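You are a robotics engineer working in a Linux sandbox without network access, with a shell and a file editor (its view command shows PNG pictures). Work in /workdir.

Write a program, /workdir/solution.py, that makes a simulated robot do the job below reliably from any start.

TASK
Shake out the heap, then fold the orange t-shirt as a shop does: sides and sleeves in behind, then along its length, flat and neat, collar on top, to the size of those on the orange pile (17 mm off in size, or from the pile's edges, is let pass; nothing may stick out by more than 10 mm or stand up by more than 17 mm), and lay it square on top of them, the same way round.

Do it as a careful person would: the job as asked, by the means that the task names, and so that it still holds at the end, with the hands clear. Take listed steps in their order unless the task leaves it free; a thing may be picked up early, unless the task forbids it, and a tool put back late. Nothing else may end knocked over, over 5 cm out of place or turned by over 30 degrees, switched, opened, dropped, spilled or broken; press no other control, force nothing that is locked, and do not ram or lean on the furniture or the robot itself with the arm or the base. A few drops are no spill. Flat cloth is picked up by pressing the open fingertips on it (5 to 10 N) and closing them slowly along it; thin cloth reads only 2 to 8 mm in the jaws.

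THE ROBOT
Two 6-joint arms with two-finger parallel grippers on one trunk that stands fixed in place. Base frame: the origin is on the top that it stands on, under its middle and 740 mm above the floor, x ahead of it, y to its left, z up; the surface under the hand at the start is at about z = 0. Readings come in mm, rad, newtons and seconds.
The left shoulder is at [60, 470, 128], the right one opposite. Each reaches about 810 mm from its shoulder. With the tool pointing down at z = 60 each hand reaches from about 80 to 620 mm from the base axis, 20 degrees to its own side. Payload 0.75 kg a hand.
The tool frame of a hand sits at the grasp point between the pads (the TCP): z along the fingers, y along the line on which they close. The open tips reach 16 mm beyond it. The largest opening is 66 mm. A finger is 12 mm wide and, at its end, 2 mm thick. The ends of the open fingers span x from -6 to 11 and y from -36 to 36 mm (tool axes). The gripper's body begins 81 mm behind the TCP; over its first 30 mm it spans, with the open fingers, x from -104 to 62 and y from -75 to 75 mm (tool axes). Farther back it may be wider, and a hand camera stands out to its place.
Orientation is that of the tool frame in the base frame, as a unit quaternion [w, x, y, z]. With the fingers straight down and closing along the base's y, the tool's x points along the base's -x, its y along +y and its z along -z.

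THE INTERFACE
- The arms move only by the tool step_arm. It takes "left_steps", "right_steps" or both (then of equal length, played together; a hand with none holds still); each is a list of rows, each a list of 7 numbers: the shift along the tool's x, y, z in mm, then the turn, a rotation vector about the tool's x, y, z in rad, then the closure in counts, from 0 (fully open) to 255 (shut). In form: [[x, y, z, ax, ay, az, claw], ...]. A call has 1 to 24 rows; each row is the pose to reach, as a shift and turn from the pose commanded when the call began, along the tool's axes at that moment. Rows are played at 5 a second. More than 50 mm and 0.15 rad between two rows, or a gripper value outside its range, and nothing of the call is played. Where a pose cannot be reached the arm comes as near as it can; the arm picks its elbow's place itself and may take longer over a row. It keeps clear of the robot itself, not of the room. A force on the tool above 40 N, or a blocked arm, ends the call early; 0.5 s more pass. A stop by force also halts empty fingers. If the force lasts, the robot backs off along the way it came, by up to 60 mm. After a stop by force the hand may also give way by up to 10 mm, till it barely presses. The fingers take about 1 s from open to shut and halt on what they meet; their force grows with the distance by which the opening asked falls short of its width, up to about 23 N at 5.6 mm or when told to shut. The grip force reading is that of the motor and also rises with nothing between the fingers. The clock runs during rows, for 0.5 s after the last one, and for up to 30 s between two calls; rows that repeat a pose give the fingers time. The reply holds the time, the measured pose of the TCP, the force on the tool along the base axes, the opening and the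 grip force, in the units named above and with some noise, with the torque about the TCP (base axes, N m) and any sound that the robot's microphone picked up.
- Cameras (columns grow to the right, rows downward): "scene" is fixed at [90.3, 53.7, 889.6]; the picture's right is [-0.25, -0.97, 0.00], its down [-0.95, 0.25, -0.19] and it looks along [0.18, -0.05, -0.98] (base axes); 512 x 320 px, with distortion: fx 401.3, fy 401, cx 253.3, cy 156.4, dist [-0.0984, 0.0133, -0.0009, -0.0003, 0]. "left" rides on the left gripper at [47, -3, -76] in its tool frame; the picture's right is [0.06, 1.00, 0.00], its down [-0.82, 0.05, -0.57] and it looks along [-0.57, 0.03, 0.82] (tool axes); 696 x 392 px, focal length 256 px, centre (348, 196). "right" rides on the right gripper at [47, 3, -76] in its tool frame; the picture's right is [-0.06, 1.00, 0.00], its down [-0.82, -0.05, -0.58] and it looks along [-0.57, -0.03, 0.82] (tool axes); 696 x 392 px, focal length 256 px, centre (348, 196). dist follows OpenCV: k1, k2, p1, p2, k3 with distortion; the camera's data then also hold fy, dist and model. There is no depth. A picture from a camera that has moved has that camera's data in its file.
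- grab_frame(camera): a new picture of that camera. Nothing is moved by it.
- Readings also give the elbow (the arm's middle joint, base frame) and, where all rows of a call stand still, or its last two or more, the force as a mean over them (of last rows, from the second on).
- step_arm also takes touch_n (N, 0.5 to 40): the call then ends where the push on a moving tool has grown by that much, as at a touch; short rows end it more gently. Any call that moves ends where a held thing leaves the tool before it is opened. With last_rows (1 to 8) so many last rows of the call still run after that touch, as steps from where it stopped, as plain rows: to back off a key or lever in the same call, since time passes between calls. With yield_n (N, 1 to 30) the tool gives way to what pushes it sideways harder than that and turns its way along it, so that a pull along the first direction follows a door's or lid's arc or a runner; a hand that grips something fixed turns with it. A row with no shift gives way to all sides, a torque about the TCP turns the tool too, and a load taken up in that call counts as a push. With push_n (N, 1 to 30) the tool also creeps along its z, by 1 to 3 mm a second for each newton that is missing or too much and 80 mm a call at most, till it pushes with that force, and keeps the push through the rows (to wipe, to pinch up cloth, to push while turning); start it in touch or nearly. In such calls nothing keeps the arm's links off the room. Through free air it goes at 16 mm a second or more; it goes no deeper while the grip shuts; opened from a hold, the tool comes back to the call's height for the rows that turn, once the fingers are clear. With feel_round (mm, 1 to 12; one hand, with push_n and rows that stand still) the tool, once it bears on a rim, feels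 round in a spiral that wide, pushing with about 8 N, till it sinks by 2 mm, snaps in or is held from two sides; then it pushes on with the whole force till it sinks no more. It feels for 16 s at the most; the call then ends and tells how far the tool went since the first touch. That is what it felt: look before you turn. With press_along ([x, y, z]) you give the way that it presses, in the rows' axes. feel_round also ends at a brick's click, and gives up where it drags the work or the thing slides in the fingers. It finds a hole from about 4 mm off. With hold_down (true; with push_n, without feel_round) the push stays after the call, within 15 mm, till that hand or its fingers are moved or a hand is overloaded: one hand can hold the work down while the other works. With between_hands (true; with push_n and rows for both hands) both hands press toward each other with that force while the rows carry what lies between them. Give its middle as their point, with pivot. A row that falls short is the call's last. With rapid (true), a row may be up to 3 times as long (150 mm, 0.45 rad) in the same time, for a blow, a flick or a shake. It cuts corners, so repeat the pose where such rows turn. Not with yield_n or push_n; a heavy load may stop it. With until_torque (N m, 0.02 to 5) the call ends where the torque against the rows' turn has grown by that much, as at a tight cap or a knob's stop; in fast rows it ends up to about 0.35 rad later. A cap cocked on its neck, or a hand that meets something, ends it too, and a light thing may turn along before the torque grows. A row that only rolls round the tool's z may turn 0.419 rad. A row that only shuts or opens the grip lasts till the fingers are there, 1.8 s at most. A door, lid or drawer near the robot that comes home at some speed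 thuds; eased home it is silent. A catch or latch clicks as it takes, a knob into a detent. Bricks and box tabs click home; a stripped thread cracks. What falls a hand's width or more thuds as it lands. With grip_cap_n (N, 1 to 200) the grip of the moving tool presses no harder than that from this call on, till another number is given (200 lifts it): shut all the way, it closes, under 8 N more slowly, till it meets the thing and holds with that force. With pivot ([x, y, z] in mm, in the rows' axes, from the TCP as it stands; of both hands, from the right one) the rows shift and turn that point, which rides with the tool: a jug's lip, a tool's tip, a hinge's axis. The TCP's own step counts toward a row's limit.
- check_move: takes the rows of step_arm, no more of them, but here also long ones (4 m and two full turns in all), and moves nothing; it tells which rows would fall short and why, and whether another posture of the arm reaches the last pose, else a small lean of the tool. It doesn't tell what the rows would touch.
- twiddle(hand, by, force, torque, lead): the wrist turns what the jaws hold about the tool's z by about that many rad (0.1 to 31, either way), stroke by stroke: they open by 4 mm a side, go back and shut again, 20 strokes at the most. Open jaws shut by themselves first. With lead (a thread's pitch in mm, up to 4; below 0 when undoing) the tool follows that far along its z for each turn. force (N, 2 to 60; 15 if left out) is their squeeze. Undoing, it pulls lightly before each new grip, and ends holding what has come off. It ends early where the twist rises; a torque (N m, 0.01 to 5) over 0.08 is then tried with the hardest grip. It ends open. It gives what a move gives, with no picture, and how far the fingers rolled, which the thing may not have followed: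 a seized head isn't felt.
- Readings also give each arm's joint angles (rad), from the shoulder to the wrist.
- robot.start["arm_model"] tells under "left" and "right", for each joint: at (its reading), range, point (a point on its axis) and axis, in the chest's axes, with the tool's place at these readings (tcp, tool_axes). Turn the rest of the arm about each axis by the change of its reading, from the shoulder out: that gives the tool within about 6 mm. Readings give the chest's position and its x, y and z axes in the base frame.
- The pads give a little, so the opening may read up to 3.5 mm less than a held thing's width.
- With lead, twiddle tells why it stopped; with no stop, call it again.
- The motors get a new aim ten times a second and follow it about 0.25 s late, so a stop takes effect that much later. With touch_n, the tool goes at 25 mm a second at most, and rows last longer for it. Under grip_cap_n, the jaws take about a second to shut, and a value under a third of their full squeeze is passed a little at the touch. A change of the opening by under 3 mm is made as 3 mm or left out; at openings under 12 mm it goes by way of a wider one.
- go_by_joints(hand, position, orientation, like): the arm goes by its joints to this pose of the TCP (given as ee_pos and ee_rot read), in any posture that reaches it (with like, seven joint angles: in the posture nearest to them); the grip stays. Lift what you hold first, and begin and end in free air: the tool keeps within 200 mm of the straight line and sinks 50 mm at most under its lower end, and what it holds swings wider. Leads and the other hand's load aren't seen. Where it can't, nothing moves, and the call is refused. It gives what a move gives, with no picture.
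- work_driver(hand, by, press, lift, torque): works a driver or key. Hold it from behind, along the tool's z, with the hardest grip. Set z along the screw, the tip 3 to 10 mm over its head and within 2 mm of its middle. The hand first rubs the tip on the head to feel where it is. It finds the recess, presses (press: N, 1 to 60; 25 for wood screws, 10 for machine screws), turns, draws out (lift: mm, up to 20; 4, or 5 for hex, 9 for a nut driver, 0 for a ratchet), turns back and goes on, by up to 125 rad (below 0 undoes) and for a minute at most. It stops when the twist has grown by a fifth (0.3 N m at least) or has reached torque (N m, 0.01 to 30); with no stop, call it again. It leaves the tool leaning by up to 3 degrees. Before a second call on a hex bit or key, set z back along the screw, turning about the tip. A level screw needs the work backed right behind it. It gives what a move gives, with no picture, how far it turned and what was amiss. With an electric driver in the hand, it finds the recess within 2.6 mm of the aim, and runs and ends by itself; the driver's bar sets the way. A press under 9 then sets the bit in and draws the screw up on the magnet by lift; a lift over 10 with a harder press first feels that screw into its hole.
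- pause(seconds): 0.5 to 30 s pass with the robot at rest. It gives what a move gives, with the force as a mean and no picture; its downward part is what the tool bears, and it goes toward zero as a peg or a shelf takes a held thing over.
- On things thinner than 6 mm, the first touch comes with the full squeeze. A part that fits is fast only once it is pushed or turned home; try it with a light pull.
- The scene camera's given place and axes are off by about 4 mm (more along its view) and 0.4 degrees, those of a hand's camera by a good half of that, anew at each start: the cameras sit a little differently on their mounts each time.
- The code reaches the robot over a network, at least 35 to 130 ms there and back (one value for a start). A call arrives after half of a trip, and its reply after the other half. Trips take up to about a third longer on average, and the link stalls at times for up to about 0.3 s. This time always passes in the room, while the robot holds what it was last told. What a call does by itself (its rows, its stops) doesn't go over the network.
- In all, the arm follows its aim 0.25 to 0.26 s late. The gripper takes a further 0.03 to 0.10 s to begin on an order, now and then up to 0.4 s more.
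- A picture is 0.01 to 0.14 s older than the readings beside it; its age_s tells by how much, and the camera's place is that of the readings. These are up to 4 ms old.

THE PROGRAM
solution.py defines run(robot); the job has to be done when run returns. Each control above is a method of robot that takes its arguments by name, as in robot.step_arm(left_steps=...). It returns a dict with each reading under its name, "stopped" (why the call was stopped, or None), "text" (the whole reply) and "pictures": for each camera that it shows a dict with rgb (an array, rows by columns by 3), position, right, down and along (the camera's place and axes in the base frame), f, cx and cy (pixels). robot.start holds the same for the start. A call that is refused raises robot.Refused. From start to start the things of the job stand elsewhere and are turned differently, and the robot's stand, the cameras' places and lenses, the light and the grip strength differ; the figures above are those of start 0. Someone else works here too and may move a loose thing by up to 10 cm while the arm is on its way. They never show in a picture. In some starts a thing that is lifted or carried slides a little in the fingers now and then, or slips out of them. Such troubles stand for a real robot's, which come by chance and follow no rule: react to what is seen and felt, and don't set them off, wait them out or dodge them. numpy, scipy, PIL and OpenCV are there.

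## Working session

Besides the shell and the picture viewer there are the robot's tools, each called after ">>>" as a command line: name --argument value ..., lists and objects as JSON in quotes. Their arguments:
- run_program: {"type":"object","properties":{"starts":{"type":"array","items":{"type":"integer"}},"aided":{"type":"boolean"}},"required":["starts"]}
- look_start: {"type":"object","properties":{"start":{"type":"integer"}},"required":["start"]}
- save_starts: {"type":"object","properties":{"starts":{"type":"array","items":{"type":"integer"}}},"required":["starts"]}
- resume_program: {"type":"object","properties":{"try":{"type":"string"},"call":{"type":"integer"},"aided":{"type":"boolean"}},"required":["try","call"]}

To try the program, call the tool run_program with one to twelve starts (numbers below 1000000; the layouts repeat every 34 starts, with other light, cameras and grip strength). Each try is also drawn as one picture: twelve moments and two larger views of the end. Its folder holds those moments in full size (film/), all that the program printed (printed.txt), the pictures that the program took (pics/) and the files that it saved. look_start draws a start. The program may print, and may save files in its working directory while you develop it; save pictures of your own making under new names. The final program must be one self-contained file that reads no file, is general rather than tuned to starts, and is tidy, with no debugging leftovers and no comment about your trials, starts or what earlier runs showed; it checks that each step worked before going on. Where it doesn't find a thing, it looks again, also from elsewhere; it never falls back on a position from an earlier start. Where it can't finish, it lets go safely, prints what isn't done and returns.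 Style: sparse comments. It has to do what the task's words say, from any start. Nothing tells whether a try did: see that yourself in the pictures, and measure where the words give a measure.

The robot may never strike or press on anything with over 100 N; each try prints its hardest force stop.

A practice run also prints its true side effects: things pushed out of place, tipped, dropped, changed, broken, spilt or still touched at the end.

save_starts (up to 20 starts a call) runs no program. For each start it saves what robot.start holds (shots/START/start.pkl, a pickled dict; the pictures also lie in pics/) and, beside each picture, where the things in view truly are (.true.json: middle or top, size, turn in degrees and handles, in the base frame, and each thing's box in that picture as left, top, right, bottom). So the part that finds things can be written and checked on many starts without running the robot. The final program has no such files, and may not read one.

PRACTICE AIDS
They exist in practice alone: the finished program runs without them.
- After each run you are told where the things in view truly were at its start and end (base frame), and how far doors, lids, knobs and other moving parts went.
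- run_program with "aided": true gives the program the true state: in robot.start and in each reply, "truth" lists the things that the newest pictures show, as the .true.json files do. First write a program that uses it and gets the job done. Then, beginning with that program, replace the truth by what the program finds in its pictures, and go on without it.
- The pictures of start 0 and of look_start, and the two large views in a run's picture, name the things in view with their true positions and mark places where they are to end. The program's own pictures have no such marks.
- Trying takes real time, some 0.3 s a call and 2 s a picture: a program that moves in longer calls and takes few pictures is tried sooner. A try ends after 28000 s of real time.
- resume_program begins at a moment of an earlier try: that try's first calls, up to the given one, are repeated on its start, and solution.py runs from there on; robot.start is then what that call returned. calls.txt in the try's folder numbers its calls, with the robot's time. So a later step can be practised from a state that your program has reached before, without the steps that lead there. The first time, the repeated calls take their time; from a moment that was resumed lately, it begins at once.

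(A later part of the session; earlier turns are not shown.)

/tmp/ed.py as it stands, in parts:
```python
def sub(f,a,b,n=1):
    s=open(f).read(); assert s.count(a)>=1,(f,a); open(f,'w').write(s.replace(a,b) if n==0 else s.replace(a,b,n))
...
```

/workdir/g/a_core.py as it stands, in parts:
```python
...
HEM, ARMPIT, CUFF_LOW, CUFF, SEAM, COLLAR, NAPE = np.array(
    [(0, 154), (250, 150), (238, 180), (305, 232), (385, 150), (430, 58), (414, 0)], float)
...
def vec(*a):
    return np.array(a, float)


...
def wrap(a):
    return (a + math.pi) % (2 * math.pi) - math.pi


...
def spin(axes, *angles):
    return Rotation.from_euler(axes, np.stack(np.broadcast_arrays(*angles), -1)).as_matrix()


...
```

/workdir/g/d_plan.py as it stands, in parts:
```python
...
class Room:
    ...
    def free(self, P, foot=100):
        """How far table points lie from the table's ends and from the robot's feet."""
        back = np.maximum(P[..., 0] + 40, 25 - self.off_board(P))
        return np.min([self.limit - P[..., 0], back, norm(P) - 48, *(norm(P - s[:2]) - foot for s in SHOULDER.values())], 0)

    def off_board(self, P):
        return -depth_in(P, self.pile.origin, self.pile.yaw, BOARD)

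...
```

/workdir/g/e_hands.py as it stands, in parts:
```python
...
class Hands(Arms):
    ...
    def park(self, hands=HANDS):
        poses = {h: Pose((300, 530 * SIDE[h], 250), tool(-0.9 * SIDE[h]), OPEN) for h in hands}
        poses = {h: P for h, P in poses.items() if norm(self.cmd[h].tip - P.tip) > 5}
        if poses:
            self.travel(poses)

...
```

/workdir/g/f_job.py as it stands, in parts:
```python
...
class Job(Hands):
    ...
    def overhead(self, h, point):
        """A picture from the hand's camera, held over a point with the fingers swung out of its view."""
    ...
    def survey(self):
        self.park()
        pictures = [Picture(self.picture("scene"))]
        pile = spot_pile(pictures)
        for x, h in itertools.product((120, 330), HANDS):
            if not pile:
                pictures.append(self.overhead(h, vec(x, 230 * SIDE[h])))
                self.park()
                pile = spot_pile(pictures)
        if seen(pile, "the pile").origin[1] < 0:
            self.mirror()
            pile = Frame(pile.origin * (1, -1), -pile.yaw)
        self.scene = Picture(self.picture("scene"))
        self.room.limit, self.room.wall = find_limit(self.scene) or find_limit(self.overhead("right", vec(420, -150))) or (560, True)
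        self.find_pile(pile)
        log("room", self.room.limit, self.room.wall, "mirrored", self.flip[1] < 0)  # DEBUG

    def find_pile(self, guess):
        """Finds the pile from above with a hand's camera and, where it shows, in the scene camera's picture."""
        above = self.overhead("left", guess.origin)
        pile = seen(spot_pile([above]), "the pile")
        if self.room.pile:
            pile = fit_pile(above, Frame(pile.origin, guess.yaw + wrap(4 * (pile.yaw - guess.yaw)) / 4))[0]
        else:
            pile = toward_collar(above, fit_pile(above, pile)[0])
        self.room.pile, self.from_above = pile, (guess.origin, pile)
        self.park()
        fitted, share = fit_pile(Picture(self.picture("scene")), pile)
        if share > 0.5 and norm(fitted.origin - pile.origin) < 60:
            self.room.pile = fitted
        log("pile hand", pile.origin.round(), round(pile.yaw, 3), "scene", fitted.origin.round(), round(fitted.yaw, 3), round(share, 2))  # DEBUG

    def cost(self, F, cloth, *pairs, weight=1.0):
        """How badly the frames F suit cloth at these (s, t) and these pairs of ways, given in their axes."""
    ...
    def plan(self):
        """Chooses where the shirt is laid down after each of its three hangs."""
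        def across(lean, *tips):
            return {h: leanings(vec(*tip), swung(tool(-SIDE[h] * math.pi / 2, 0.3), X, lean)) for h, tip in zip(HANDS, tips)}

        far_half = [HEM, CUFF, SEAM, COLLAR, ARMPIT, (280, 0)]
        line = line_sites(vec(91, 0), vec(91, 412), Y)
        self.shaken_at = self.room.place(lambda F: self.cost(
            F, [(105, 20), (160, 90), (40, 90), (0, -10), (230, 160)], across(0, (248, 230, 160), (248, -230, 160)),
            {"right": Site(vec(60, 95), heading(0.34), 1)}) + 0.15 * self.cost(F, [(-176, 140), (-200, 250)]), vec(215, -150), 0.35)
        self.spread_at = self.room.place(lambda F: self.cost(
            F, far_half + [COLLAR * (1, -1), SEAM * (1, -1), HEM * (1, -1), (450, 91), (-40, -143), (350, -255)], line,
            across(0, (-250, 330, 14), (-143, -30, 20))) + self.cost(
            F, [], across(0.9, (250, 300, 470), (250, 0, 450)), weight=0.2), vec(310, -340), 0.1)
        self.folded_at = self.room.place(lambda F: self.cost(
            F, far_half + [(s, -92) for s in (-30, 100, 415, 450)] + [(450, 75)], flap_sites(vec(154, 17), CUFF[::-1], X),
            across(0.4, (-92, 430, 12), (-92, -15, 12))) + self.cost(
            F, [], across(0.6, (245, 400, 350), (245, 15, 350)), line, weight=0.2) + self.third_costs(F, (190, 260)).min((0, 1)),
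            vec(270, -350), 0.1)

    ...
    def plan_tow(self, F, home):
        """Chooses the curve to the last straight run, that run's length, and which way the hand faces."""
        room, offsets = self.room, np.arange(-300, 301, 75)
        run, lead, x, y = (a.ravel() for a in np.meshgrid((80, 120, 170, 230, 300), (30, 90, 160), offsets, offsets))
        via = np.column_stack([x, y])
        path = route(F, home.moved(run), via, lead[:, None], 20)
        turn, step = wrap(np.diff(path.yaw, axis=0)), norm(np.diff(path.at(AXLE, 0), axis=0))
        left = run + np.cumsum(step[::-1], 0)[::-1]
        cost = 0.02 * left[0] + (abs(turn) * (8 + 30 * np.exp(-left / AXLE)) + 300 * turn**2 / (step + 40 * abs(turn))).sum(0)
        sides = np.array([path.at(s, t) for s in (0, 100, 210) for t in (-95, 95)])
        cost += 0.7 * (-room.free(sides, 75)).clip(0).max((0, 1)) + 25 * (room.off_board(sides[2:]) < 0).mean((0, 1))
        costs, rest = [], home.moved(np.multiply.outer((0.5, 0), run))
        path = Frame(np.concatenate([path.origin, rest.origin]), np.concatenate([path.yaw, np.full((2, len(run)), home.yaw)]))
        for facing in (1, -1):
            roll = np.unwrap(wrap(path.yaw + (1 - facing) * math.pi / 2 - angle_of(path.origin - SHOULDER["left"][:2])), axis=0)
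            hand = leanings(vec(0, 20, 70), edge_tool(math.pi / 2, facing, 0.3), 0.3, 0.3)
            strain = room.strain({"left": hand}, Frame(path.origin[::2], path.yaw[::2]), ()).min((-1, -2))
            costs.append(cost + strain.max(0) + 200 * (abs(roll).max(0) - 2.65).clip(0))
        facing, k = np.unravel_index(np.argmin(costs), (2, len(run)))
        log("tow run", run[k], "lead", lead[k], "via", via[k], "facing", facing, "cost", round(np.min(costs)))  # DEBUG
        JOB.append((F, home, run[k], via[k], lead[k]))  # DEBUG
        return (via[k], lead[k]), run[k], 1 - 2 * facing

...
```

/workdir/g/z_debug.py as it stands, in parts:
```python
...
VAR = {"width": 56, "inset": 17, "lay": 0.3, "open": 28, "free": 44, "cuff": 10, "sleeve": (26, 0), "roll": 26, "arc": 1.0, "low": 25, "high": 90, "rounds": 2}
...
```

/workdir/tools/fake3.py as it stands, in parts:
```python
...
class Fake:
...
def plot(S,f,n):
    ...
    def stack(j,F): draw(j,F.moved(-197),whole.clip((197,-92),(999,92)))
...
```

```bash
cd /workdir && cat g/z_debug.py tools/fake3.py tools/ed.py tools/build.py tools/variants.py tools/endv.py; ls tools runs | head -120
```

```text
import json
import time

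T0 = time.time()
VAR = {"width": 56, "inset": 17, "lay": 0.3, "open": 28, "free": 44, "cuff": 10, "sleeve": (26, 0), "roll": 26, "arc": 1.0, "low": 25, "high": 90, "rounds": 2}
VARIANTS = []
JOB = []


def log(*a):
    with open("log.txt", "a") as f:
        print(*a, file=f)


def tag(name):
    log("==", name, JOB[1])


def snap(job, name, *cams):
    job.picture("scene")
    tag(name)
    for cam in cams:
        job.picture(cam)


def begin(robot, job):
    JOB[:] = job, 0
    picture = job.picture

    def counted(camera):
        JOB[1] += camera == "scene"
        return picture(camera)
    job.picture = counted
    if VARIANTS:
        seed = int(np.asarray(robot.start["pictures"]["scene"]["position"]).dot([7, 13, 29]))
        VAR.update(VARIANTS[IDS.get(seed, seed) % len(VARIANTS)])
    log("VAR", VAR)


def trace(arms, rows, options):
    n = arms.now
    s = f"[t={n['time']:.1f} r={time.time()-T0:.0f}] {len(rows)}r {[k for k in options] or ''}"
    for h in rows[0]:
        w = rows[-1][h].tip
        s += f" | {h[0]} {np.round(w).astype(int).tolist()} e{np.round(arms.tip(h)-w).astype(int).tolist()} op {arms.opening(h)} F{np.round(arms.force(h)).astype(int).tolist()}"
    log(s.replace(", ", ","))
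    at = [{h: r.get(h, arms.cmd[h]) for h in HANDS} for r in rows]
    P = {h: (np.array([r[h].tip for r in at]), np.array([r[h].R for r in at])) for h in HANDS}
    m = {h: arms.room.margin(h, *P[h]) for h in rows[0]}
    m["gap"] = gap(*P.values())
    for k, v in m.items():
        if v.min() < 2:
            log("    TIGHT", k, round(v.min()), "row", v.argmin(), [at[v.argmin()][h].tip.round().tolist() for h in HANDS if k in (h, "gap")])
    for line in n["text"].split("\n"):
        if line and not line.startswith(("left_", "right_", "time", "chest", "left joints", "right joints")):
            log("    !", line)
    for t in n.get("truth") or []:
        if t["name"] == "orange t-shirt":
            log("    truth", str((np.array(t["own_corners"] + [t["neck"]]) * arms.flip).astype(int).tolist()).replace(" ", ""), "open", t["lies_open"], "top", t["top_z"])
    rec = {k: v for k, v in n.items() if k not in ("pictures", "text")}
    rec["cmd"] = {h: [arms.cmd[h].tip.tolist(), arms.cmd[h].R.tolist(), arms.cmd[h].grip] for h in HANDS}
    with open("data.jsonl", "a") as f:
        f.write(json.dumps(rec, default=lambda o: np.asarray(o).tolist()) + "\n")


IDS = {}
# kinematic stand-in with drawn pictures, to catch crashes and unreachable poses before a real try
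import sys,pickle,json,numpy as np,os,cv2,types,time,traceback,io,contextlib
sys.path.insert(0,'/workdir/tools')
from scipy.spatial.transform import Rotation as Ro
import build,glib
CAM={'left':([47,-3,-76],[.06,1,0],[-.82,.05,-.57],[-.57,.03,.82]),'right':([47,3,-76],[-.06,1,0],[-.82,-.05,-.58],[-.57,-.03,.82])}
PILES={2:(20,-252,-3),8:(-40,-235,0),23:(-40,-250,0),24:(-96,-222,18),25:(-85,-200,0),26:(33,-202,-6),27:(-70,-235,-5)}
OR=(190,110,55)
class Fake:
    class Refused(Exception):pass
    def __init__(s,n,S):
        s.S=S;s.start=pickle.load(open(f'/workdir/shots/{n}/start.pkl','rb'));T=glib.truth(n)
        s.r=dict(s.start);s.t=0;s.c={};s.path=[];s.cloth=[];s.hook=None;s.cpu=0
        for h in('left','right'):
            w,x,y,z=s.r[h+'_ee_rot'];s.c[h]=(np.array(s.r[h+'_ee_pos']),Ro.from_quat([x,y,z,w]).as_matrix())
        p=[t for t in T if t['name'].startswith('folded') and t['centre'][2]>30]
        x,y,a=(*p[0]['centre'][:2],p[0]['yaw']+90) if p else PILES[n%34]
        s.pile=S.Frame((x,y),np.radians(a))
        s.limit,s.wall=S.find_limit(S.Picture(glib.cam(f'/workdir/shots/{n}/pics/000_scene.png')))
        K=np.array(T[0]['own_corners'])[2:,:2];c=K.mean(0);d=(K[0]-c)*1.04;e=S.left_of(d)*.75
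        s.cloth=[np.array([c+d,c+.5*d+.7*e,c+e,c-.5*d+.7*e,c-d,c-.5*d-.7*e,c-e,c+.5*d-.7*e])];s.lines=[]
    def step_arm(s,left_steps=None,right_steps=None,**o):
        r=dict(s.r);r['text']='';n=0;r['stopped']=None
        json.dumps([left_steps,right_steps,o])
        for h,st in(('left',left_steps),('right',right_steps)):
            if not st:continue
            n=len(st);assert n<=24
            p,R=s.c[h];pp,pR=p,R;k=3 if o.get('rapid') else 1
            for row in st:
                q=p+R@row[:3];Q=R@Ro.from_rotvec(row[3:6]).as_matrix()
                assert np.linalg.norm(q-pp)<=50*k and Ro.from_matrix(pR.T@Q).magnitude()<=.15*k and 0<=row[6]<=255
                pp,pR=q,Q
            floor=50 if s.S.depth_in((q+16*Q[:,2])[:2],s.pile.origin,s.pile.yaw,(229,189))>0 else 0
            if 'push_n' in o:
                way=Q@o.get('press_along',np.array([0,0,1.]));q=q+way*(floor+16*-Q[2,2]-9-q[2])/way[2]
            s.c[h]=(q,Q);w=max(3,66*(1-row[6]/255));low=q[2]+16*Q[2,2]-w/2*abs(Q[2,1])+3-floor
            x,y,z,ww=Ro.from_matrix(Q).as_quat();r[h+'_ee_pos']=np.round(q+[0,0,3-min(low,0)],1).tolist();r[h+'_ee_rot']=[ww,x,y,z];r[h+'_opening']=round(w,1)
            r[h+'_force']=[0,0,3.5-min(low,0)]
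        s.t+=n*.2+.6;r['time']=s.t;r['text']='time';s.r=r;return r
    def grab_frame(s,camera):
        t0=time.process_time()
        if s.hook:s.hook(camera)
        s.t+=.12;c=dict(s.start['pictures'][camera]);S=s.S
        if camera!='scene':
            Q=s.c[camera][1];o,a,b,d=map(np.array,CAM[camera]);c.update(position=np.array(s.r[camera+'_ee_pos'])+Q@o,right=Q@a,down=Q@b,along=Q@d)
        H,W=c['rgb'].shape[:2];uv=np.stack(np.meshgrid(np.arange(W),np.arange(H)),-1).reshape(-1,1,2).astype(float)
        K=np.array([[c['f'],0,c['cx']],[0,c.get('fy',c['f']),c['cy']],[0,0,1]])
        nn=cv2.undistortPoints(uv,K,None if c.get('dist') is None else np.array(c['dist'],float)).reshape(H,W,2)
        D=nn[...,:1]*np.array(c['right'])+nn[...,1:]*np.array(c['down'])+np.array(c['along']);e=np.array(c['position'])
        on=lambda z:(e+D*((z-e[2])/np.minimum(D[...,2],-1e-3))[...,None])[...,:2]
        im=np.zeros((H,W,3),np.uint8);im[:]=(140,138,128);P=on(0)
        im[P[...,0]>s.limit-(6 if s.wall else 0)]=(100,99,92)
        if s.wall: im[P[...,0]>s.limit+6]=(135,133,124)
        im[S.depth_in(on(8),s.pile.origin,s.pile.yaw,S.BOARD)>0]=(60,90,125)
        m=np.zeros((2000,2000),np.uint8)
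        for poly in s.cloth: cv2.fillPoly(m,[np.round(poly+1000).astype(np.int32)],255)
        for l in s.lines: cv2.polylines(m,[np.round(l+1000).astype(np.int32)],False,160,4)
        m=cv2.remap(m,np.clip(on(5)+1000,0,1999).astype(np.float32),None,cv2.INTER_LINEAR)
        im[m>100]=(np.array(OR)*(m[m>100,None]/255)).astype(np.uint8)
        for z in (19,30,41): im[S.depth_in(on(z),s.pile.origin,s.pile.yaw,S.PILE)>0]=OR
        P=on(50);im[(abs(S.norm(P-s.pile.at(0,115))-55)<3)&(S.depth_in(P,s.pile.origin,s.pile.yaw,S.PILE)>0)]=(150,85,42)
        c['rgb']=im;s.cpu+=time.process_time()-t0
        return {'pictures':{camera:c}}
def plot(S,f,n):
    j=S.JOB[0];im=np.full((290,400,3),255,np.uint8)
    px=lambda P:np.round(np.stack([(600-P[...,1])/3,(660-P[...,0])/3],-1)).astype(np.int32)
    def poly(F,P,c,t=1): cv2.polylines(im,[px(F.at(*np.array(P,float).T))],True,c,t,cv2.LINE_AA)
    box=lambda a,b:[(-a,-b),(a,-b),(a,b),(-a,b)]
    for p,r in(((0,0),45),((60,470),90),((60,-470),90),((60,470),65),((60,-470),65)): cv2.circle(im,tuple(map(int,px(np.array(p)))),r//3,(0,0,0),1)
    y=int((660-j.room.limit)/3);cv2.line(im,(0,y),(400,y),(0,0,0),3 if j.room.wall else 1)
    poly(j.room.pile,box(115,140),(200,100,0));poly(j.room.pile,box(94,114),(0,100,255),2)
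    half=np.array([S.HEM,S.ARMPIT,S.CUFF_LOW,S.CUFF,S.SEAM,S.COLLAR,S.NAPE]);whole=np.r_[half,half[::-1]*[1,-1]]
    poly(j.spread_at,whole,(0,170,0));poly(j.folded_at,whole.clip((0,-92),999),(0,0,220))
    if len(S.JOB)>2:
        F,home,run,via,lead=S.JOB[-1];R=[(0,-93),(0,93),(215,93),(215,-93)];poly(F,R,(200,0,200),2)
        Gs=S.spaced(S.route(F,home.moved(run),via,lead));P=[F.origin]+[G.origin for G in Gs]+[home.origin]
        for G in Gs[::-5]: poly(G,R,(220,170,220))
        cv2.polylines(im,[px(np.array(P))],False,(120,0,120),1,cv2.LINE_AA)
    cv2.putText(im,str(n),(5,20),0,.7,(0,0,0),2);cv2.rectangle(im,(0,0),(399,289),(128,128,128));cv2.imwrite('plan.png',im)
def dry(n):
    d=f'/tmp/fk/{n}';os.makedirs(d,exist_ok=True);os.chdir(d)
    for f in('log.txt','data.jsonl'):open(f,'w').close()
    S=types.ModuleType('S');exec(compile(build.source(),'all','exec'),S.__dict__);S.VAR['rounds']=1
    f=Fake(n,S);J=S.Job
    half=np.array([S.HEM,S.ARMPIT,S.CUFF_LOW,S.CUFF,S.SEAM,S.COLLAR,S.NAPE]);whole=np.r_[half,half[::-1]*[1,-1]]
    def draw(job,F,P,lines=()):
        f.cloth=[F.at(*np.array(P,float).T)*job.flip[:2]];f.lines=[F.at(*np.array(l).T)*job.flip[:2] for l in lines]
    def after(name,fn):
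        old=getattr(J,name)
        def new(job,*a):
            r=old(job,*a);fn(job,r);return r
        setattr(J,name,new)
    after('shake_out',lambda j,r:draw(j,j.shaken_at,[(105,54),(-176,154),(-200,280),(230,280),(200,220),(175,250)]))
    after('spread',lambda j,r:draw(j,j.spread_at,whole))
    after('turn_over',lambda j,r:draw(j,j.folded_at,whole.clip((0,-92),999)))
    def strip(j,r):
        draw(j,j.folded_at,whole.clip((0,-92),(999,92)))
        def hook(cam):
            if cam=='scene' and j.holding:
                F=j.folded_at;drag=F.of(j.cmd['left'].tip[:2])[0]-293
                draw(j,S.Frame(F.at(drag,0),F.yaw),whole.clip((0,-92),(250,92)));f.drag=drag;f.hook=None
        f.hook=hook
    after('second_fold',strip)
    def stack(j,F): draw(j,F.moved(-197),whole.clip((197,-92),(999,92)))
    after('third_fold',lambda j,r:stack(j,r.moved(-116)))
    old=J.trailing
    def trailing(j,G,*a):
        stack(j,G.moved(0,0,0.06)); return old(j,G,*a)
    J.trailing=trailing
    after('tow',lambda j,r:stack(j,j.place(233)))
    t=time.process_time();out=io.StringIO()
    try:
        with contextlib.redirect_stdout(out): S.run(f)
    except Exception: out.write(traceback.format_exc()[-700:])
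    plot(S,f,n)
    L=open('log.txt').read().split('\n');tg='';res=[]
    for l in L:
        if l.startswith('=='):tg=l[3:].rsplit(' ',1)[0]
        if 'TIGHT' in l and tg and int(l.split()[2])<-3: res.append(tg+':'+l[9:])
    pl=' '.join(l.strip()[6:].replace('cost ','c') for l in L if 'place' in l)
    return f"{n} t={f.t:.0f} cpu={time.process_time()-t-f.cpu:.1f} lim {f.limit:.0f} pile {f.pile.origin.round()} {pl} {[l for l in L if l.startswith(('strip','stack','tow','over','    hidden'))]} strains {[int(l.split()[-1]) for l in L if 'strain' in l]}\n"+''.join('      '+r+'\n' for r in res)+out.getvalue()
if __name__=='__main__':
    from multiprocessing import Pool
    ns=[int(a) for a in sys.argv[1:]] or list(range(34))
    with Pool(min(len(ns),os.cpu_count())) as p:
        for r in p.imap(dry,ns): print(r,end='')
    from mont import mont
    mont([cv2.imread(f'/tmp/fk/{n}/plan.png') for n in ns],6,'/workdir/view/a.png',['']*len(ns))
def sub(f,a,b,n=1):
    s=open(f).read(); assert s.count(a)>=1,(f,a); open(f,'w').write(s.replace(a,b) if n==0 else s.replace(a,b,n))
def between(f,a,b,new):
    s=open(f).read(); i=s.index(a); j=s.index(b,i); open(f,'w').write(s[:i]+new+s[j:])
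import glob,sys,re
def source(debug=True):
    parts=[open(f).read() for f in sorted(glob.glob('/workdir/g/[a-y]_*.py'))]
    s=''.join(parts)
    if debug: return s+open('/workdir/g/z_debug.py').read()+(open('/workdir/g/z_variants.txt').read() if len(glob.glob('/workdir/g/z_variants.txt')) else '')
    return ''.join(l for l in s.splitlines(True) if '# DEBUG' not in l)
if __name__=='__main__':
    open('/workdir/solution.py','w').write(source('final' not in sys.argv))
import sys,pickle,numpy as np
# variants.py "{start:{...},...}"
V=eval(sys.argv[1]);ids={}
for k,n in enumerate(V):
    ids[int(np.asarray(pickle.load(open(f'/workdir/shots/{n}/start.pkl','rb'))['pictures']['scene']['position']).dot([7,13,29]))]=k
assert len(ids)==len(V)
open('/workdir/g/z_variants.txt','w').write(f'VARIANTS = {list(V.values())}\nIDS = {ids}\n')
import sys; sys.path.insert(0,'/workdir/tools')
from mont import mont; import glib,cv2,glob,numpy as np
S=glib.build()
# endv.py pat tags cols: pictures in the true pile's frame (collar up), at z
def pile(d,which=-1):
    P=[t for r in glib.data(d) for t in (r.get('truth') or []) if t['name'].startswith('folded') and t['centre'][2]>30]
    p=P[which];return S.Frame(p['centre'][:2],np.radians(p['yaw']+90))
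def view(c,F,z,r=190,res=1.0,box=True):
    k=np.arange(r,-r,-res);T,Sx=np.meshgrid(k,k,indexing='ij');P=F.at(Sx,T)
    uv=S.project(c,np.concatenate([P,np.full(P.shape[:-1]+(1,),z)],-1)).astype(np.float32)
    im=cv2.remap(c['rgb'][...,::-1].copy(),uv,None,cv2.INTER_CUBIC)
    if box:
        for (a,b),col in (((94.5,114.5),(0,255,0)),):
            cv2.rectangle(im,(int((r-a)/res),int((r-b)/res)),(int((r+a)/res),int((r+b)/res)),col,1)
    return im
if __name__=='__main__':
    ims=[];lab=[]
    for d in glib.runs(sys.argv[1]):
        T=glib.tags(d)
        if not any(x[0]=='laid' for x in T): continue
        F=pile(d);n=d.split('start')[-1]
        for t in sys.argv[2].split(','):
            if t=='over':
                f=sorted(glob.glob(d+'/pics/*_'+('left' if glib.mirrored(d) else 'right')+'.png'))[-1];tr=T[-1][2]
            else:
                x=[x for x in T if x[0]==t]
                if not x: continue
                _,f,tr=x[-1]
            ims.append(view(glib.cam(f),F,65));lab.append(n+' '+t+' '+tr.split('top ')[-1])
    mont(ims,int(sys.argv[3]),'/workdir/view/a.png',lab)
runs:
002_start1
004_start0
005_start0
005_start12
005_start3
006_start0
006_start11
006_start16
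006_start17
006_start2
006_start26
006_start3
006_start9
007_start22
007_start7
008_start15
008_start32
009_start7
011_start128
011_start162
011_start196
011_start230
011_start264
011_start298
011_start332
011_start366
011_start400
011_start434
011_start60
011_start94
012_start128
012_start162
012_start196
012_start230
012_start264
012_start298
012_start332
012_start366
012_start400
012_start434
012_start60
012_start94
013_start128
013_start162
013_start196
013_start230
013_start264
013_start298
013_start332
013_start366
013_start400
013_start434
013_start60
013_start94
014_start26
016_start35
016_start36
016_start37
016_start38
016_start39
016_start41
016_start45
016_start46
016_start58
016_start64
016_start67
016_start68
017_start46
018_start68
020_start102
020_start103
020_start104
020_start105
020_start107
020_start110
020_start113
020_start114
020_start119
020_start123
020_start124
020_start126

tools:
after.py
balls.py
brief.py
build.py
ed.py
endv.py
fake.py
fake2.py
fake3.py
geo.py
glib.py
grid.py
kp.py
lagfit.py
layouts.pkl
layv.py
lg.py
lib.py
mkids.py
mont.py
pilemove.py
pnp.py
score.py
seq.py
stackv.py
variants.py
```

```bash
cd /workdir && python3 - <<'E'
import sys; sys.path.insert(0,'tools')
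from ed import *
sub('g/a_core.py','''    return Rotation.from_euler(axes, np.stack(np.broadcast_arrays(*angles), -1)).as_matrix()
''','''    angles = np.stack(np.broadcast_arrays(*angles), -1)
    return Rotation.from_euler(axes, angles.reshape(-1, len(axes))).as_matrix().reshape(*angles.shape[:-1], 3, 3)
''')
sub('g/f_job.py','''        far_half = [HEM, CUFF, SEAM, COLLAR, ARMPIT, (280, 0)]
''','''        far_half = [HEM, CUFF, SEAM, COLLAR, ARMPIT, NAPE, (CUFF + SEAM) / 2, (SEAM + COLLAR) / 2, (280, 0)]
''')
sub('g/f_job.py','''far_half + [COLLAR * (1, -1), SEAM * (1, -1), HEM * (1, -1), (450, 91), (-40, -143), (350, -255)], line,
            across(0, (-250, 330, 14), (-143, -30, 20))) + self.cost(''','''far_half + [p * (1, -1) for p in far_half] + [(450, 91), (-40, -143), (350, -255)], line,
            across(0, (-235, 290, 14), (-143, 0, 14)), across(0, (-250, 330, 24), (-143, -30, 24))) + self.cost(''')
sub('g/f_job.py','''[(s, -92) for s in (-30, 100, 415, 450)] + [(450, 75)]''','''[(s, -92) for s in (-30, 100, 330, 415, 450)] + [(450, 75), (450, 0)]''')
E
OMP_NUM_THREADS=1 python3 tools/fake3.py 2 4 24 33 3 10 21 32 7 28 0 1 2>&1 | cut -c1-420
```

```text
multiprocessing.pool.RemoteTraceback: 
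"""
Traceback (most recent call last):
  File "/workdir/tools/fake3.py", line 115, in dry
    plot(S,f,n)
    ~~~~^^^^^^^
  File "/workdir/tools/fake3.py", line 73, in plot
    poly(j.spread_at,whole,(0,170,0));poly(j.folded_at,whole.clip((0,-92),999),(0,0,220))
         ^^^^^^^^^^^
AttributeError: 'Job' object has no attribute 'spread_at'. Did you mean: 'spread'?
"""

The above exception was the direct cause of the following exception:

Traceback (most recent call last):
  File "/workdir/tools/fake3.py", line 126, in <module>
    for r in p.imap(dry,ns): print(r,end='')
             ~~~~~~^^^^^^^^
AttributeError: 'Job' object has no attribute 'spread_at'
```

View /workdir/view/a.png

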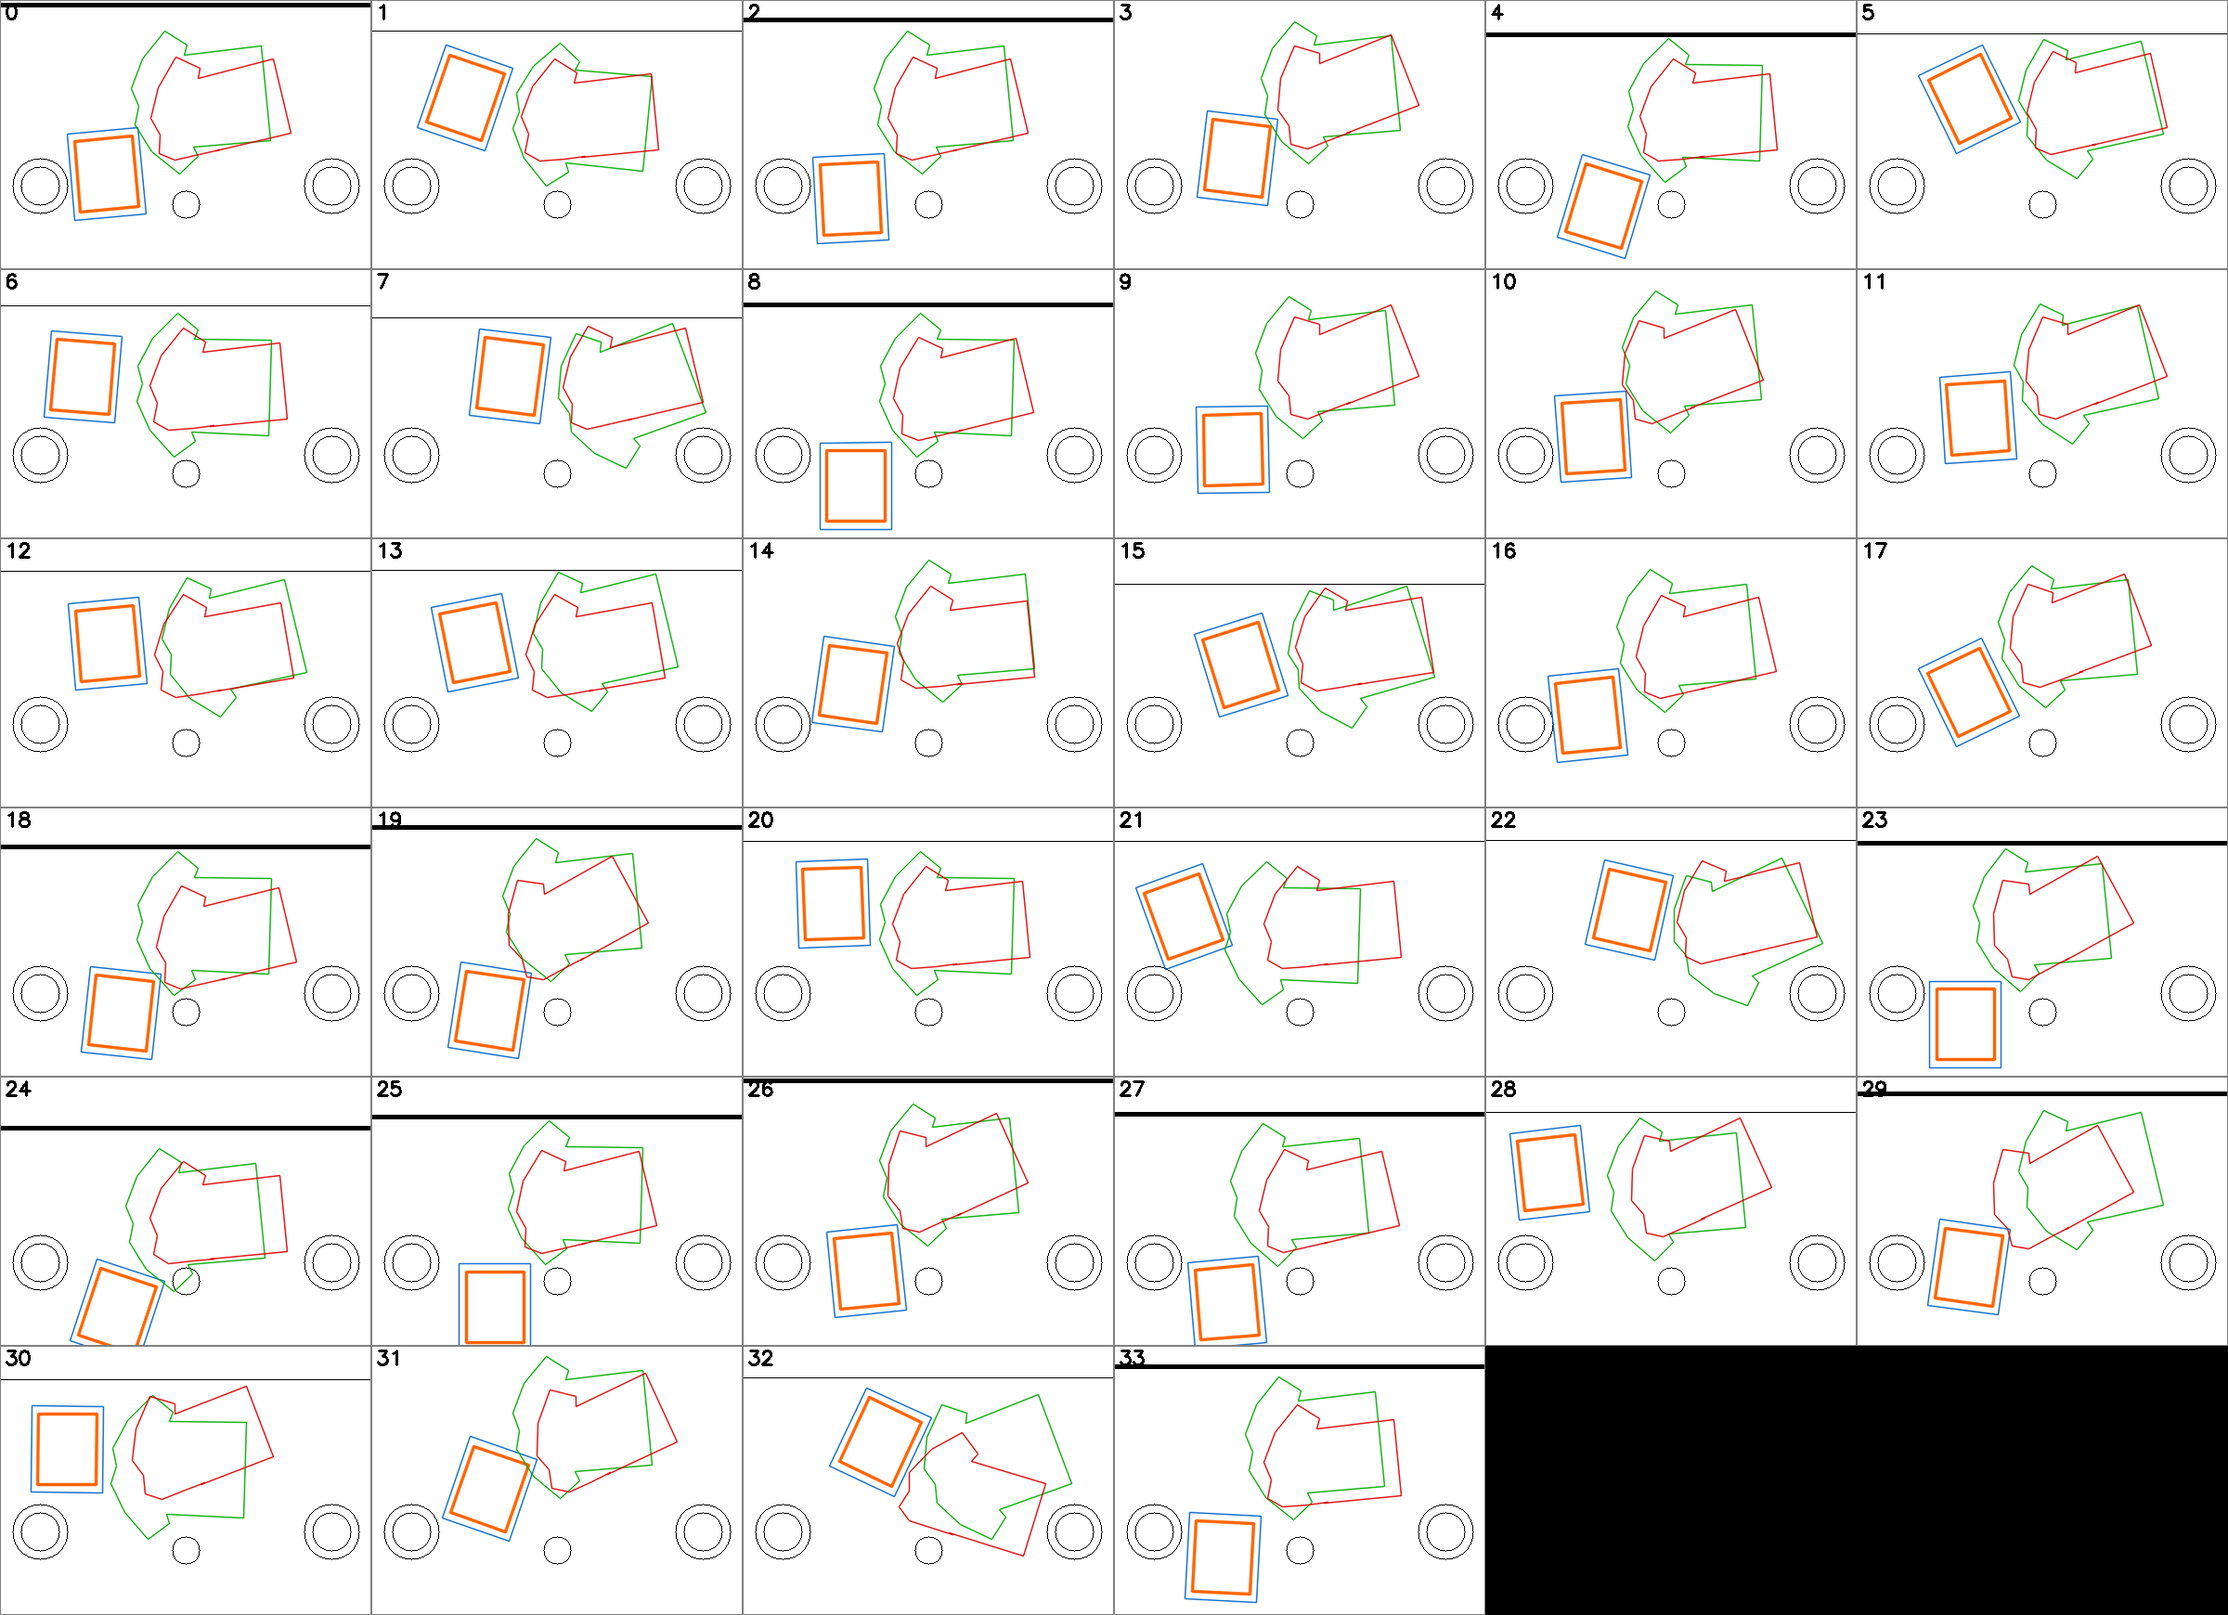

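```bash
cd /workdir && python3 - <<'E'
import sys; sys.path.insert(0,'tools')
from ed import *
sub('g/f_job.py','''(SEAM + COLLAR) / 2, (280, 0)]''','''(SEAM + COLLAR) / 2, vec(280, 0)]''')
sub('tools/fake3.py','''    plot(S,f,n)
''','''    try: plot(S,f,n)
    except Exception as e: out.write(repr(e))
''')
E
OMP_NUM_THREADS=1 python3 tools/fake3.py 2 4 24 33 3 10 21 32 7 28 0 1 2>&1 | cut -c1-420
```

```text
2 t=221 cpu=9.7 lim 598 pile [  20. -252.] [ 165. -150.] 0.35 c4 [ 360. -258.] 0.1 c16 [ 320. -300.] 0.23 c50 ['strip 430 186 order 0 drag 230 cost 25', 'stack 231 184 [232.  74.] -2.92', 'tow run 170 lead 90 via [75 75] facing 0 cost 54', 'over [ -6. -16.  -5.  -7.]'] strains [4, 0, 0, 0, 0, 2, 0, 4, 0, 0, 4]
      folded: gap -28 row 2 [[274.0, -97.0, 156.0], [211.0, -149.0, 128.0]]
4 t=221 cpu=10.0 lim 550 pile [  -7. -217.] [ 115. -150.] 0.35 c8 [ 342. -240.] 0.1 c30 [ 270. -332.] 0.1 c68 ['strip 430 186 order 0 drag 290 cost 25', 'stack 230 184 [223. 111.] -3.04', 'tow run 170 lead 30 via [ 0 75] facing 0 cost 34', 'over [ -7. -14.  -6.  -7.]'] strains [4, 0, 0, 7, 0, 14, 0, 4, 0, 0, 4]
      folded: gap -30 row 3 [[236.0, -74.0, 160.0], [175.0, -106.0, 129.0]]
24 t=236 cpu=9.7 lim 496 pile [ -96. -222.] [  65. -150.] 0.35 c12 [ 160. -258.] -0.37 c40 [  70. -314.] -0.23 c74 ['strip 430 186 order 1 drag 190 cost 40', 'stack 232 184 [148.  22.] 2.91', 'tow run 170 lead 90 via [75 75] facing 0 cost 36', 'over [ -6. -15.  -6.  -7.]'] strains [1, 0, 0, 2, 2, 6, 6, 2, 0, 0, 2]
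      folded: left -48 row 8 [[-76.0, -58.0, 175.0]]
33 t=226 cpu=9.7 lim 594 pile [ -23. -249.] [ 165. -150.] 0.35 c4 [ 360. -258.] 0.1 c16 [ 270. -318.] 0.1 c51 ['strip 429 185 order 0 drag 290 cost 26', 'stack 231 183 [223. 120.] -3.04', 'tow run 170 lead 90 via [0 0] facing 0 cost 48', 'over [ -6. -16.  -6.  -7.]'] strains [2, 0, 0, 0, 0, 5, 0, 3, 0, 0, 3]
      folded: gap -15 row 2 [[237.0, -67.0, 156.0], [175.0, -94.0, 129.0]]
3 t=217 cpu=10.1 lim 742 pile [ 150. -202.] [ 233. -150.] 0.35 c1 [ 392. -340.] 0.23 c26 [ 402. -350.] 0.37 c60 ['strip 430 184 order 0 drag 190 cost 28', 'stack 231 183 [272. -28.] -2.76', 'tow run 80 lead 90 via [  0 -75] facing 0 cost 53', 'over [ -7. -15.  -6.  -7.]'] strains [5, 4, 0, 0, 0, 6, 0, 5, 0, 0, 5]
10 t=222 cpu=9.7 lim 742 pile [ 120. -252.] [ 215. -150.] 0.35 c0 [ 392. -272.] 0.1 c17 [ 406. -282.] 0.44 c49 ['strip 429 185 order 0 drag 190 cost 23', 'stack 231 184 [255.  31.] -2.7', 'tow run 120 lead 30 via [  75 -150] facing 0 cost 64', 'over [ -7. -15.  -6.  -6.]'] strains [6, 6, 0, 0, 0, 3, 0, 6, 0, 0, 6]
21 t=207 cpu=9.3 lim 554 pile [309. 376.] [ 215. -150.] 0.35 c0 [ 246. -190.] -0.03 c25 [ 270. -318.] 0.1 c51 ['strip 430 185 order 0 drag 290 cost 25', 'stack 230 184 [223. 123.] -3.05', 'tow run 80 lead 30 via [-225  -75] facing 1 cost 78', 'over [ -6. -14.  -6.  -5.]'] strains [5, 0, 0, 0, 0, 5, 0, 5, 0, 0, 5]
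32 t=233 cpu=9.9 lim 558 pile [351. 156.] [ 201. -218.] 0.35 c6 [ 360. -422.] 0.3 c62 [  70. -350.] -0.3 c83 ['strip 430 185 order 1 drag 210 cost 25', 'stack 231 184 [175.  -2.] 2.84', 'tow run 80 lead 160 via [0 0] facing 1 cost 71', 'over [ -5. -14.  -6.  -5.]'] strains [7, 26, 0, 0, 5, 13, 0, 7, 5, 0, 7]
7 t=232 cpu=10.3 lim 504 pile [315. 154.] [ 183. -250.] 0.35 c8 [ 324. -404.] 0.23 c77 [ 320. -450.] 0.23 c74 ['strip 430 186 order 0 drag 270 cost 31', 'stack 232 184 [223. -37.] -2.92', 'tow run 80 lead 160 via [  0 -75] facing 1 cost 66', 'over [ -6. -14.  -6.  -5.]'] strains [7, 14, 0, 0, 0, 10, 4, 7, 0, 0, 7]
28 t=205 cpu=9.0 lim 548 pile [351. 392.] [ 215. -150.] 0.35 c0 [ 328. -226.] 0.1 c16 [ 388. -286.] 0.43 c47 ['strip 430 185 order 0 drag 310 cost 20', 'stack 231 183 [191. 136.] -2.7', 'tow run 80 lead 30 via [ -75 -150] facing 1 cost 72', 'over [ -5. -14.  -6.  -6.]'] strains [4, 0, 0, 0, 0, 1, 0, 4, 0, 0, 4]
0 t=221 cpu=9.8 lim 646 pile [  99. -257.] [ 215. -150.] 0.35 c0 [ 374. -290.] 0.1 c15 [ 320. -318.] 0.23 c50 ['strip 429 186 order 0 drag 250 cost 25', 'stack 231 184 [226.  76.] -2.92', 'tow run 80 lead 90 via [75 75] facing 0 cost 67', 'over [ -6. -16.  -6.  -7.]'] strains [6, 0, 0, 0, 0, 4, 0, 6, 0, 0, 6]
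1 t=210 cpu=9.4 lim 562 pile [345. 298.] [ 215. -150.] 0.35 c0 [ 392. -340.] 0.23 c23 [ 270. -318.] 0.1 c51 ['strip 429 186 order 0 drag 290 cost 25', 'stack 230 184 [224. 121.] -3.04', 'tow run 80 lead 30 via [-75 -75] facing 1 cost 76', 'over [ -5. -14.  -6.  -6.]'] strains [5, 0, 0, 0, 0, 5, 0, 5, 0, 0, 5]
```

View /workdir/view/a.png

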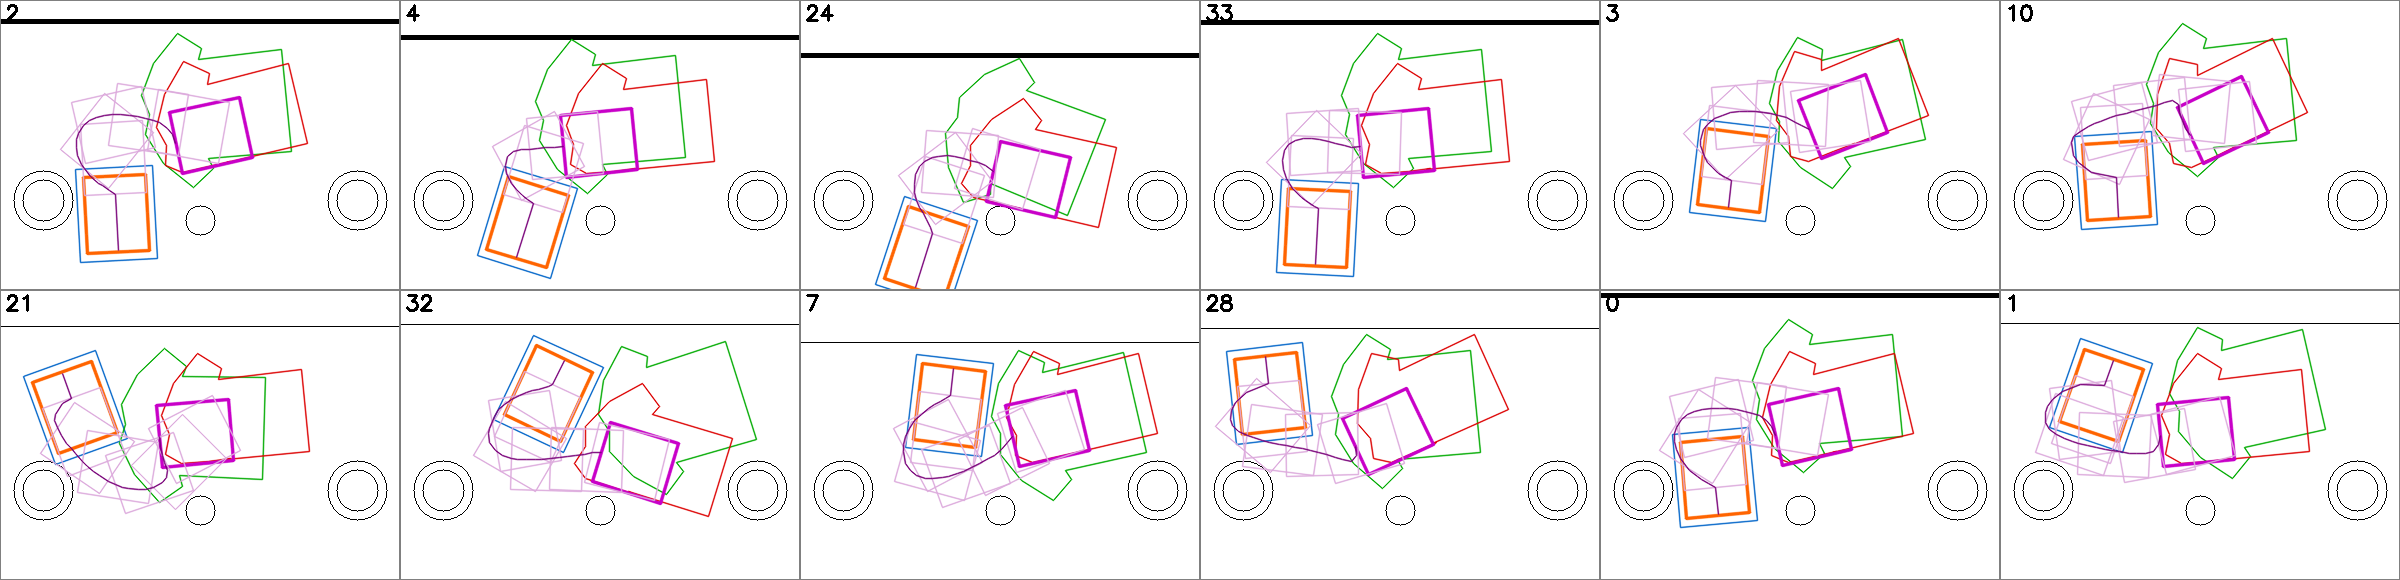

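```bash
cd /workdir && python3 - <<'E'
import sys; sys.path.insert(0,'tools')
from ed import *
sub('g/f_job.py','''        above = self.overhead("left", guess.origin)
''','''        self.park()
        above = self.overhead("left", guess.origin)
''')
sub('g/f_job.py','''        cost += 0.7 * (-room.free(sides, 75)).clip(0).max((0, 1)) + 25 * (room.off_board(sides[2:]) < 0).mean((0, 1))
''','''        askew = (room.off_board(sides) < 0).mean(0) * abs(wrap(path.yaw - home.yaw))
        cost += 0.7 * (-room.free(sides, 75)).clip(0).max((0, 1)) + VAR["askew"] * askew.max(0)
''')
sub('g/z_debug.py','"rounds": 2','"askew": 120, "rounds": 2')
E
OMP_NUM_THREADS=1 python3 tools/fake3.py 2 4 24 33 3 10 21 32 7 28 0 1 2>&1 | cut -c1-420 | sed -e 's/pile.*stack/stack/'
```

```text
2 t=223 cpu=9.1 lim 598 stack 231 184 [232.  74.] -2.92', 'tow run 80 lead 90 via [225 225] facing 0 cost 77', 'over [ -6. -16.  -5.  -7.]'] strains [4, 0, 0, 0, 0, 2, 0, 4, 0, 0, 4]
4 t=221 cpu=9.3 lim 550 stack 230 184 [223. 111.] -3.04', 'tow run 80 lead 160 via [75  0] facing 0 cost 57', 'over [ -7. -14.  -6.  -7.]'] strains [4, 0, 0, 7, 0, 14, 0, 4, 0, 0, 4]
24 t=240 cpu=9.4 lim 496 stack 232 184 [148.  22.] 2.91', 'tow run 170 lead 160 via [75  0] facing 0 cost 53', 'over [ -6. -15.  -6.  -7.]'] strains [1, 0, 0, 2, 2, 6, 6, 2, 0, 0, 2]
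33 t=228 cpu=9.2 lim 594 stack 231 183 [223. 120.] -3.04', 'tow run 170 lead 90 via [ 75 150] facing 0 cost 69', 'over [ -6. -16.  -6.  -7.]'] strains [2, 0, 0, 0, 0, 5, 0, 3, 0, 0, 3]
3 t=219 cpu=9.3 lim 742 stack 231 183 [272. -28.] -2.76', 'tow run 120 lead 30 via [150  75] facing 0 cost 104', 'over [ -7. -15.  -6.  -7.]'] strains [5, 4, 0, 0, 0, 6, 0, 5, 0, 0, 5]
10 t=224 cpu=9.2 lim 742 stack 231 184 [255.  31.] -2.7', 'tow run 170 lead 90 via [ 75 -75] facing 0 cost 121', 'over [ -7. -15.  -6.  -6.]'] strains [6, 6, 0, 0, 0, 3, 0, 6, 0, 0, 6]
21 t=212 cpu=9.1 lim 554 stack 230 184 [223. 123.] -3.05', 'tow run 80 lead 30 via [-300  -75] facing 1 cost 115', 'over [ -6. -14.  -6.  -5.]'] strains [5, 0, 0, 0, 0, 5, 0, 5, 0, 0, 5]
32 t=236 cpu=10.1 lim 558 stack 231 184 [175.  -2.] 2.84', 'tow run 80 lead 160 via [-225  225] facing 1 cost 114', 'over [ -5. -14.  -6.  -5.]'] strains [7, 26, 0, 0, 5, 13, 0, 7, 5, 0, 7]
7 t=242 cpu=9.6 lim 504 stack 232 184 [223. -37.] -2.92', 'tow run 230 lead 30 via [ -75 -150] facing 1 cost 122', 'over [ -6. -14.  -6.  -5.]'] strains [7, 14, 0, 0, 0, 10, 4, 7, 0, 0, 7]
28 t=209 cpu=8.9 lim 548 stack 231 183 [191. 136.] -2.7', 'tow run 80 lead 30 via [-225 -150] facing 1 cost 124', 'over [ -5. -14.  -6.  -6.]'] strains [4, 0, 0, 0, 0, 1, 0, 4, 0, 0, 4]
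0 t=222 cpu=9.8 lim 646 stack 231 184 [226.  76.] -2.92', 'tow run 80 lead 90 via [75 75] facing 0 cost 135', 'over [ -6. -16.  -6.  -7.]'] strains [6, 0, 0, 0, 0, 4, 0, 6, 0, 0, 6]
1 t=214 cpu=9.3 lim 562 stack 230 184 [224. 121.] -3.04', 'tow run 80 lead 30 via [-225  -75] facing 1 cost 158', 'over [ -5. -14.  -6.  -6.]'] strains [5, 0, 0, 0, 0, 5, 0, 5, 0, 0, 5]
```

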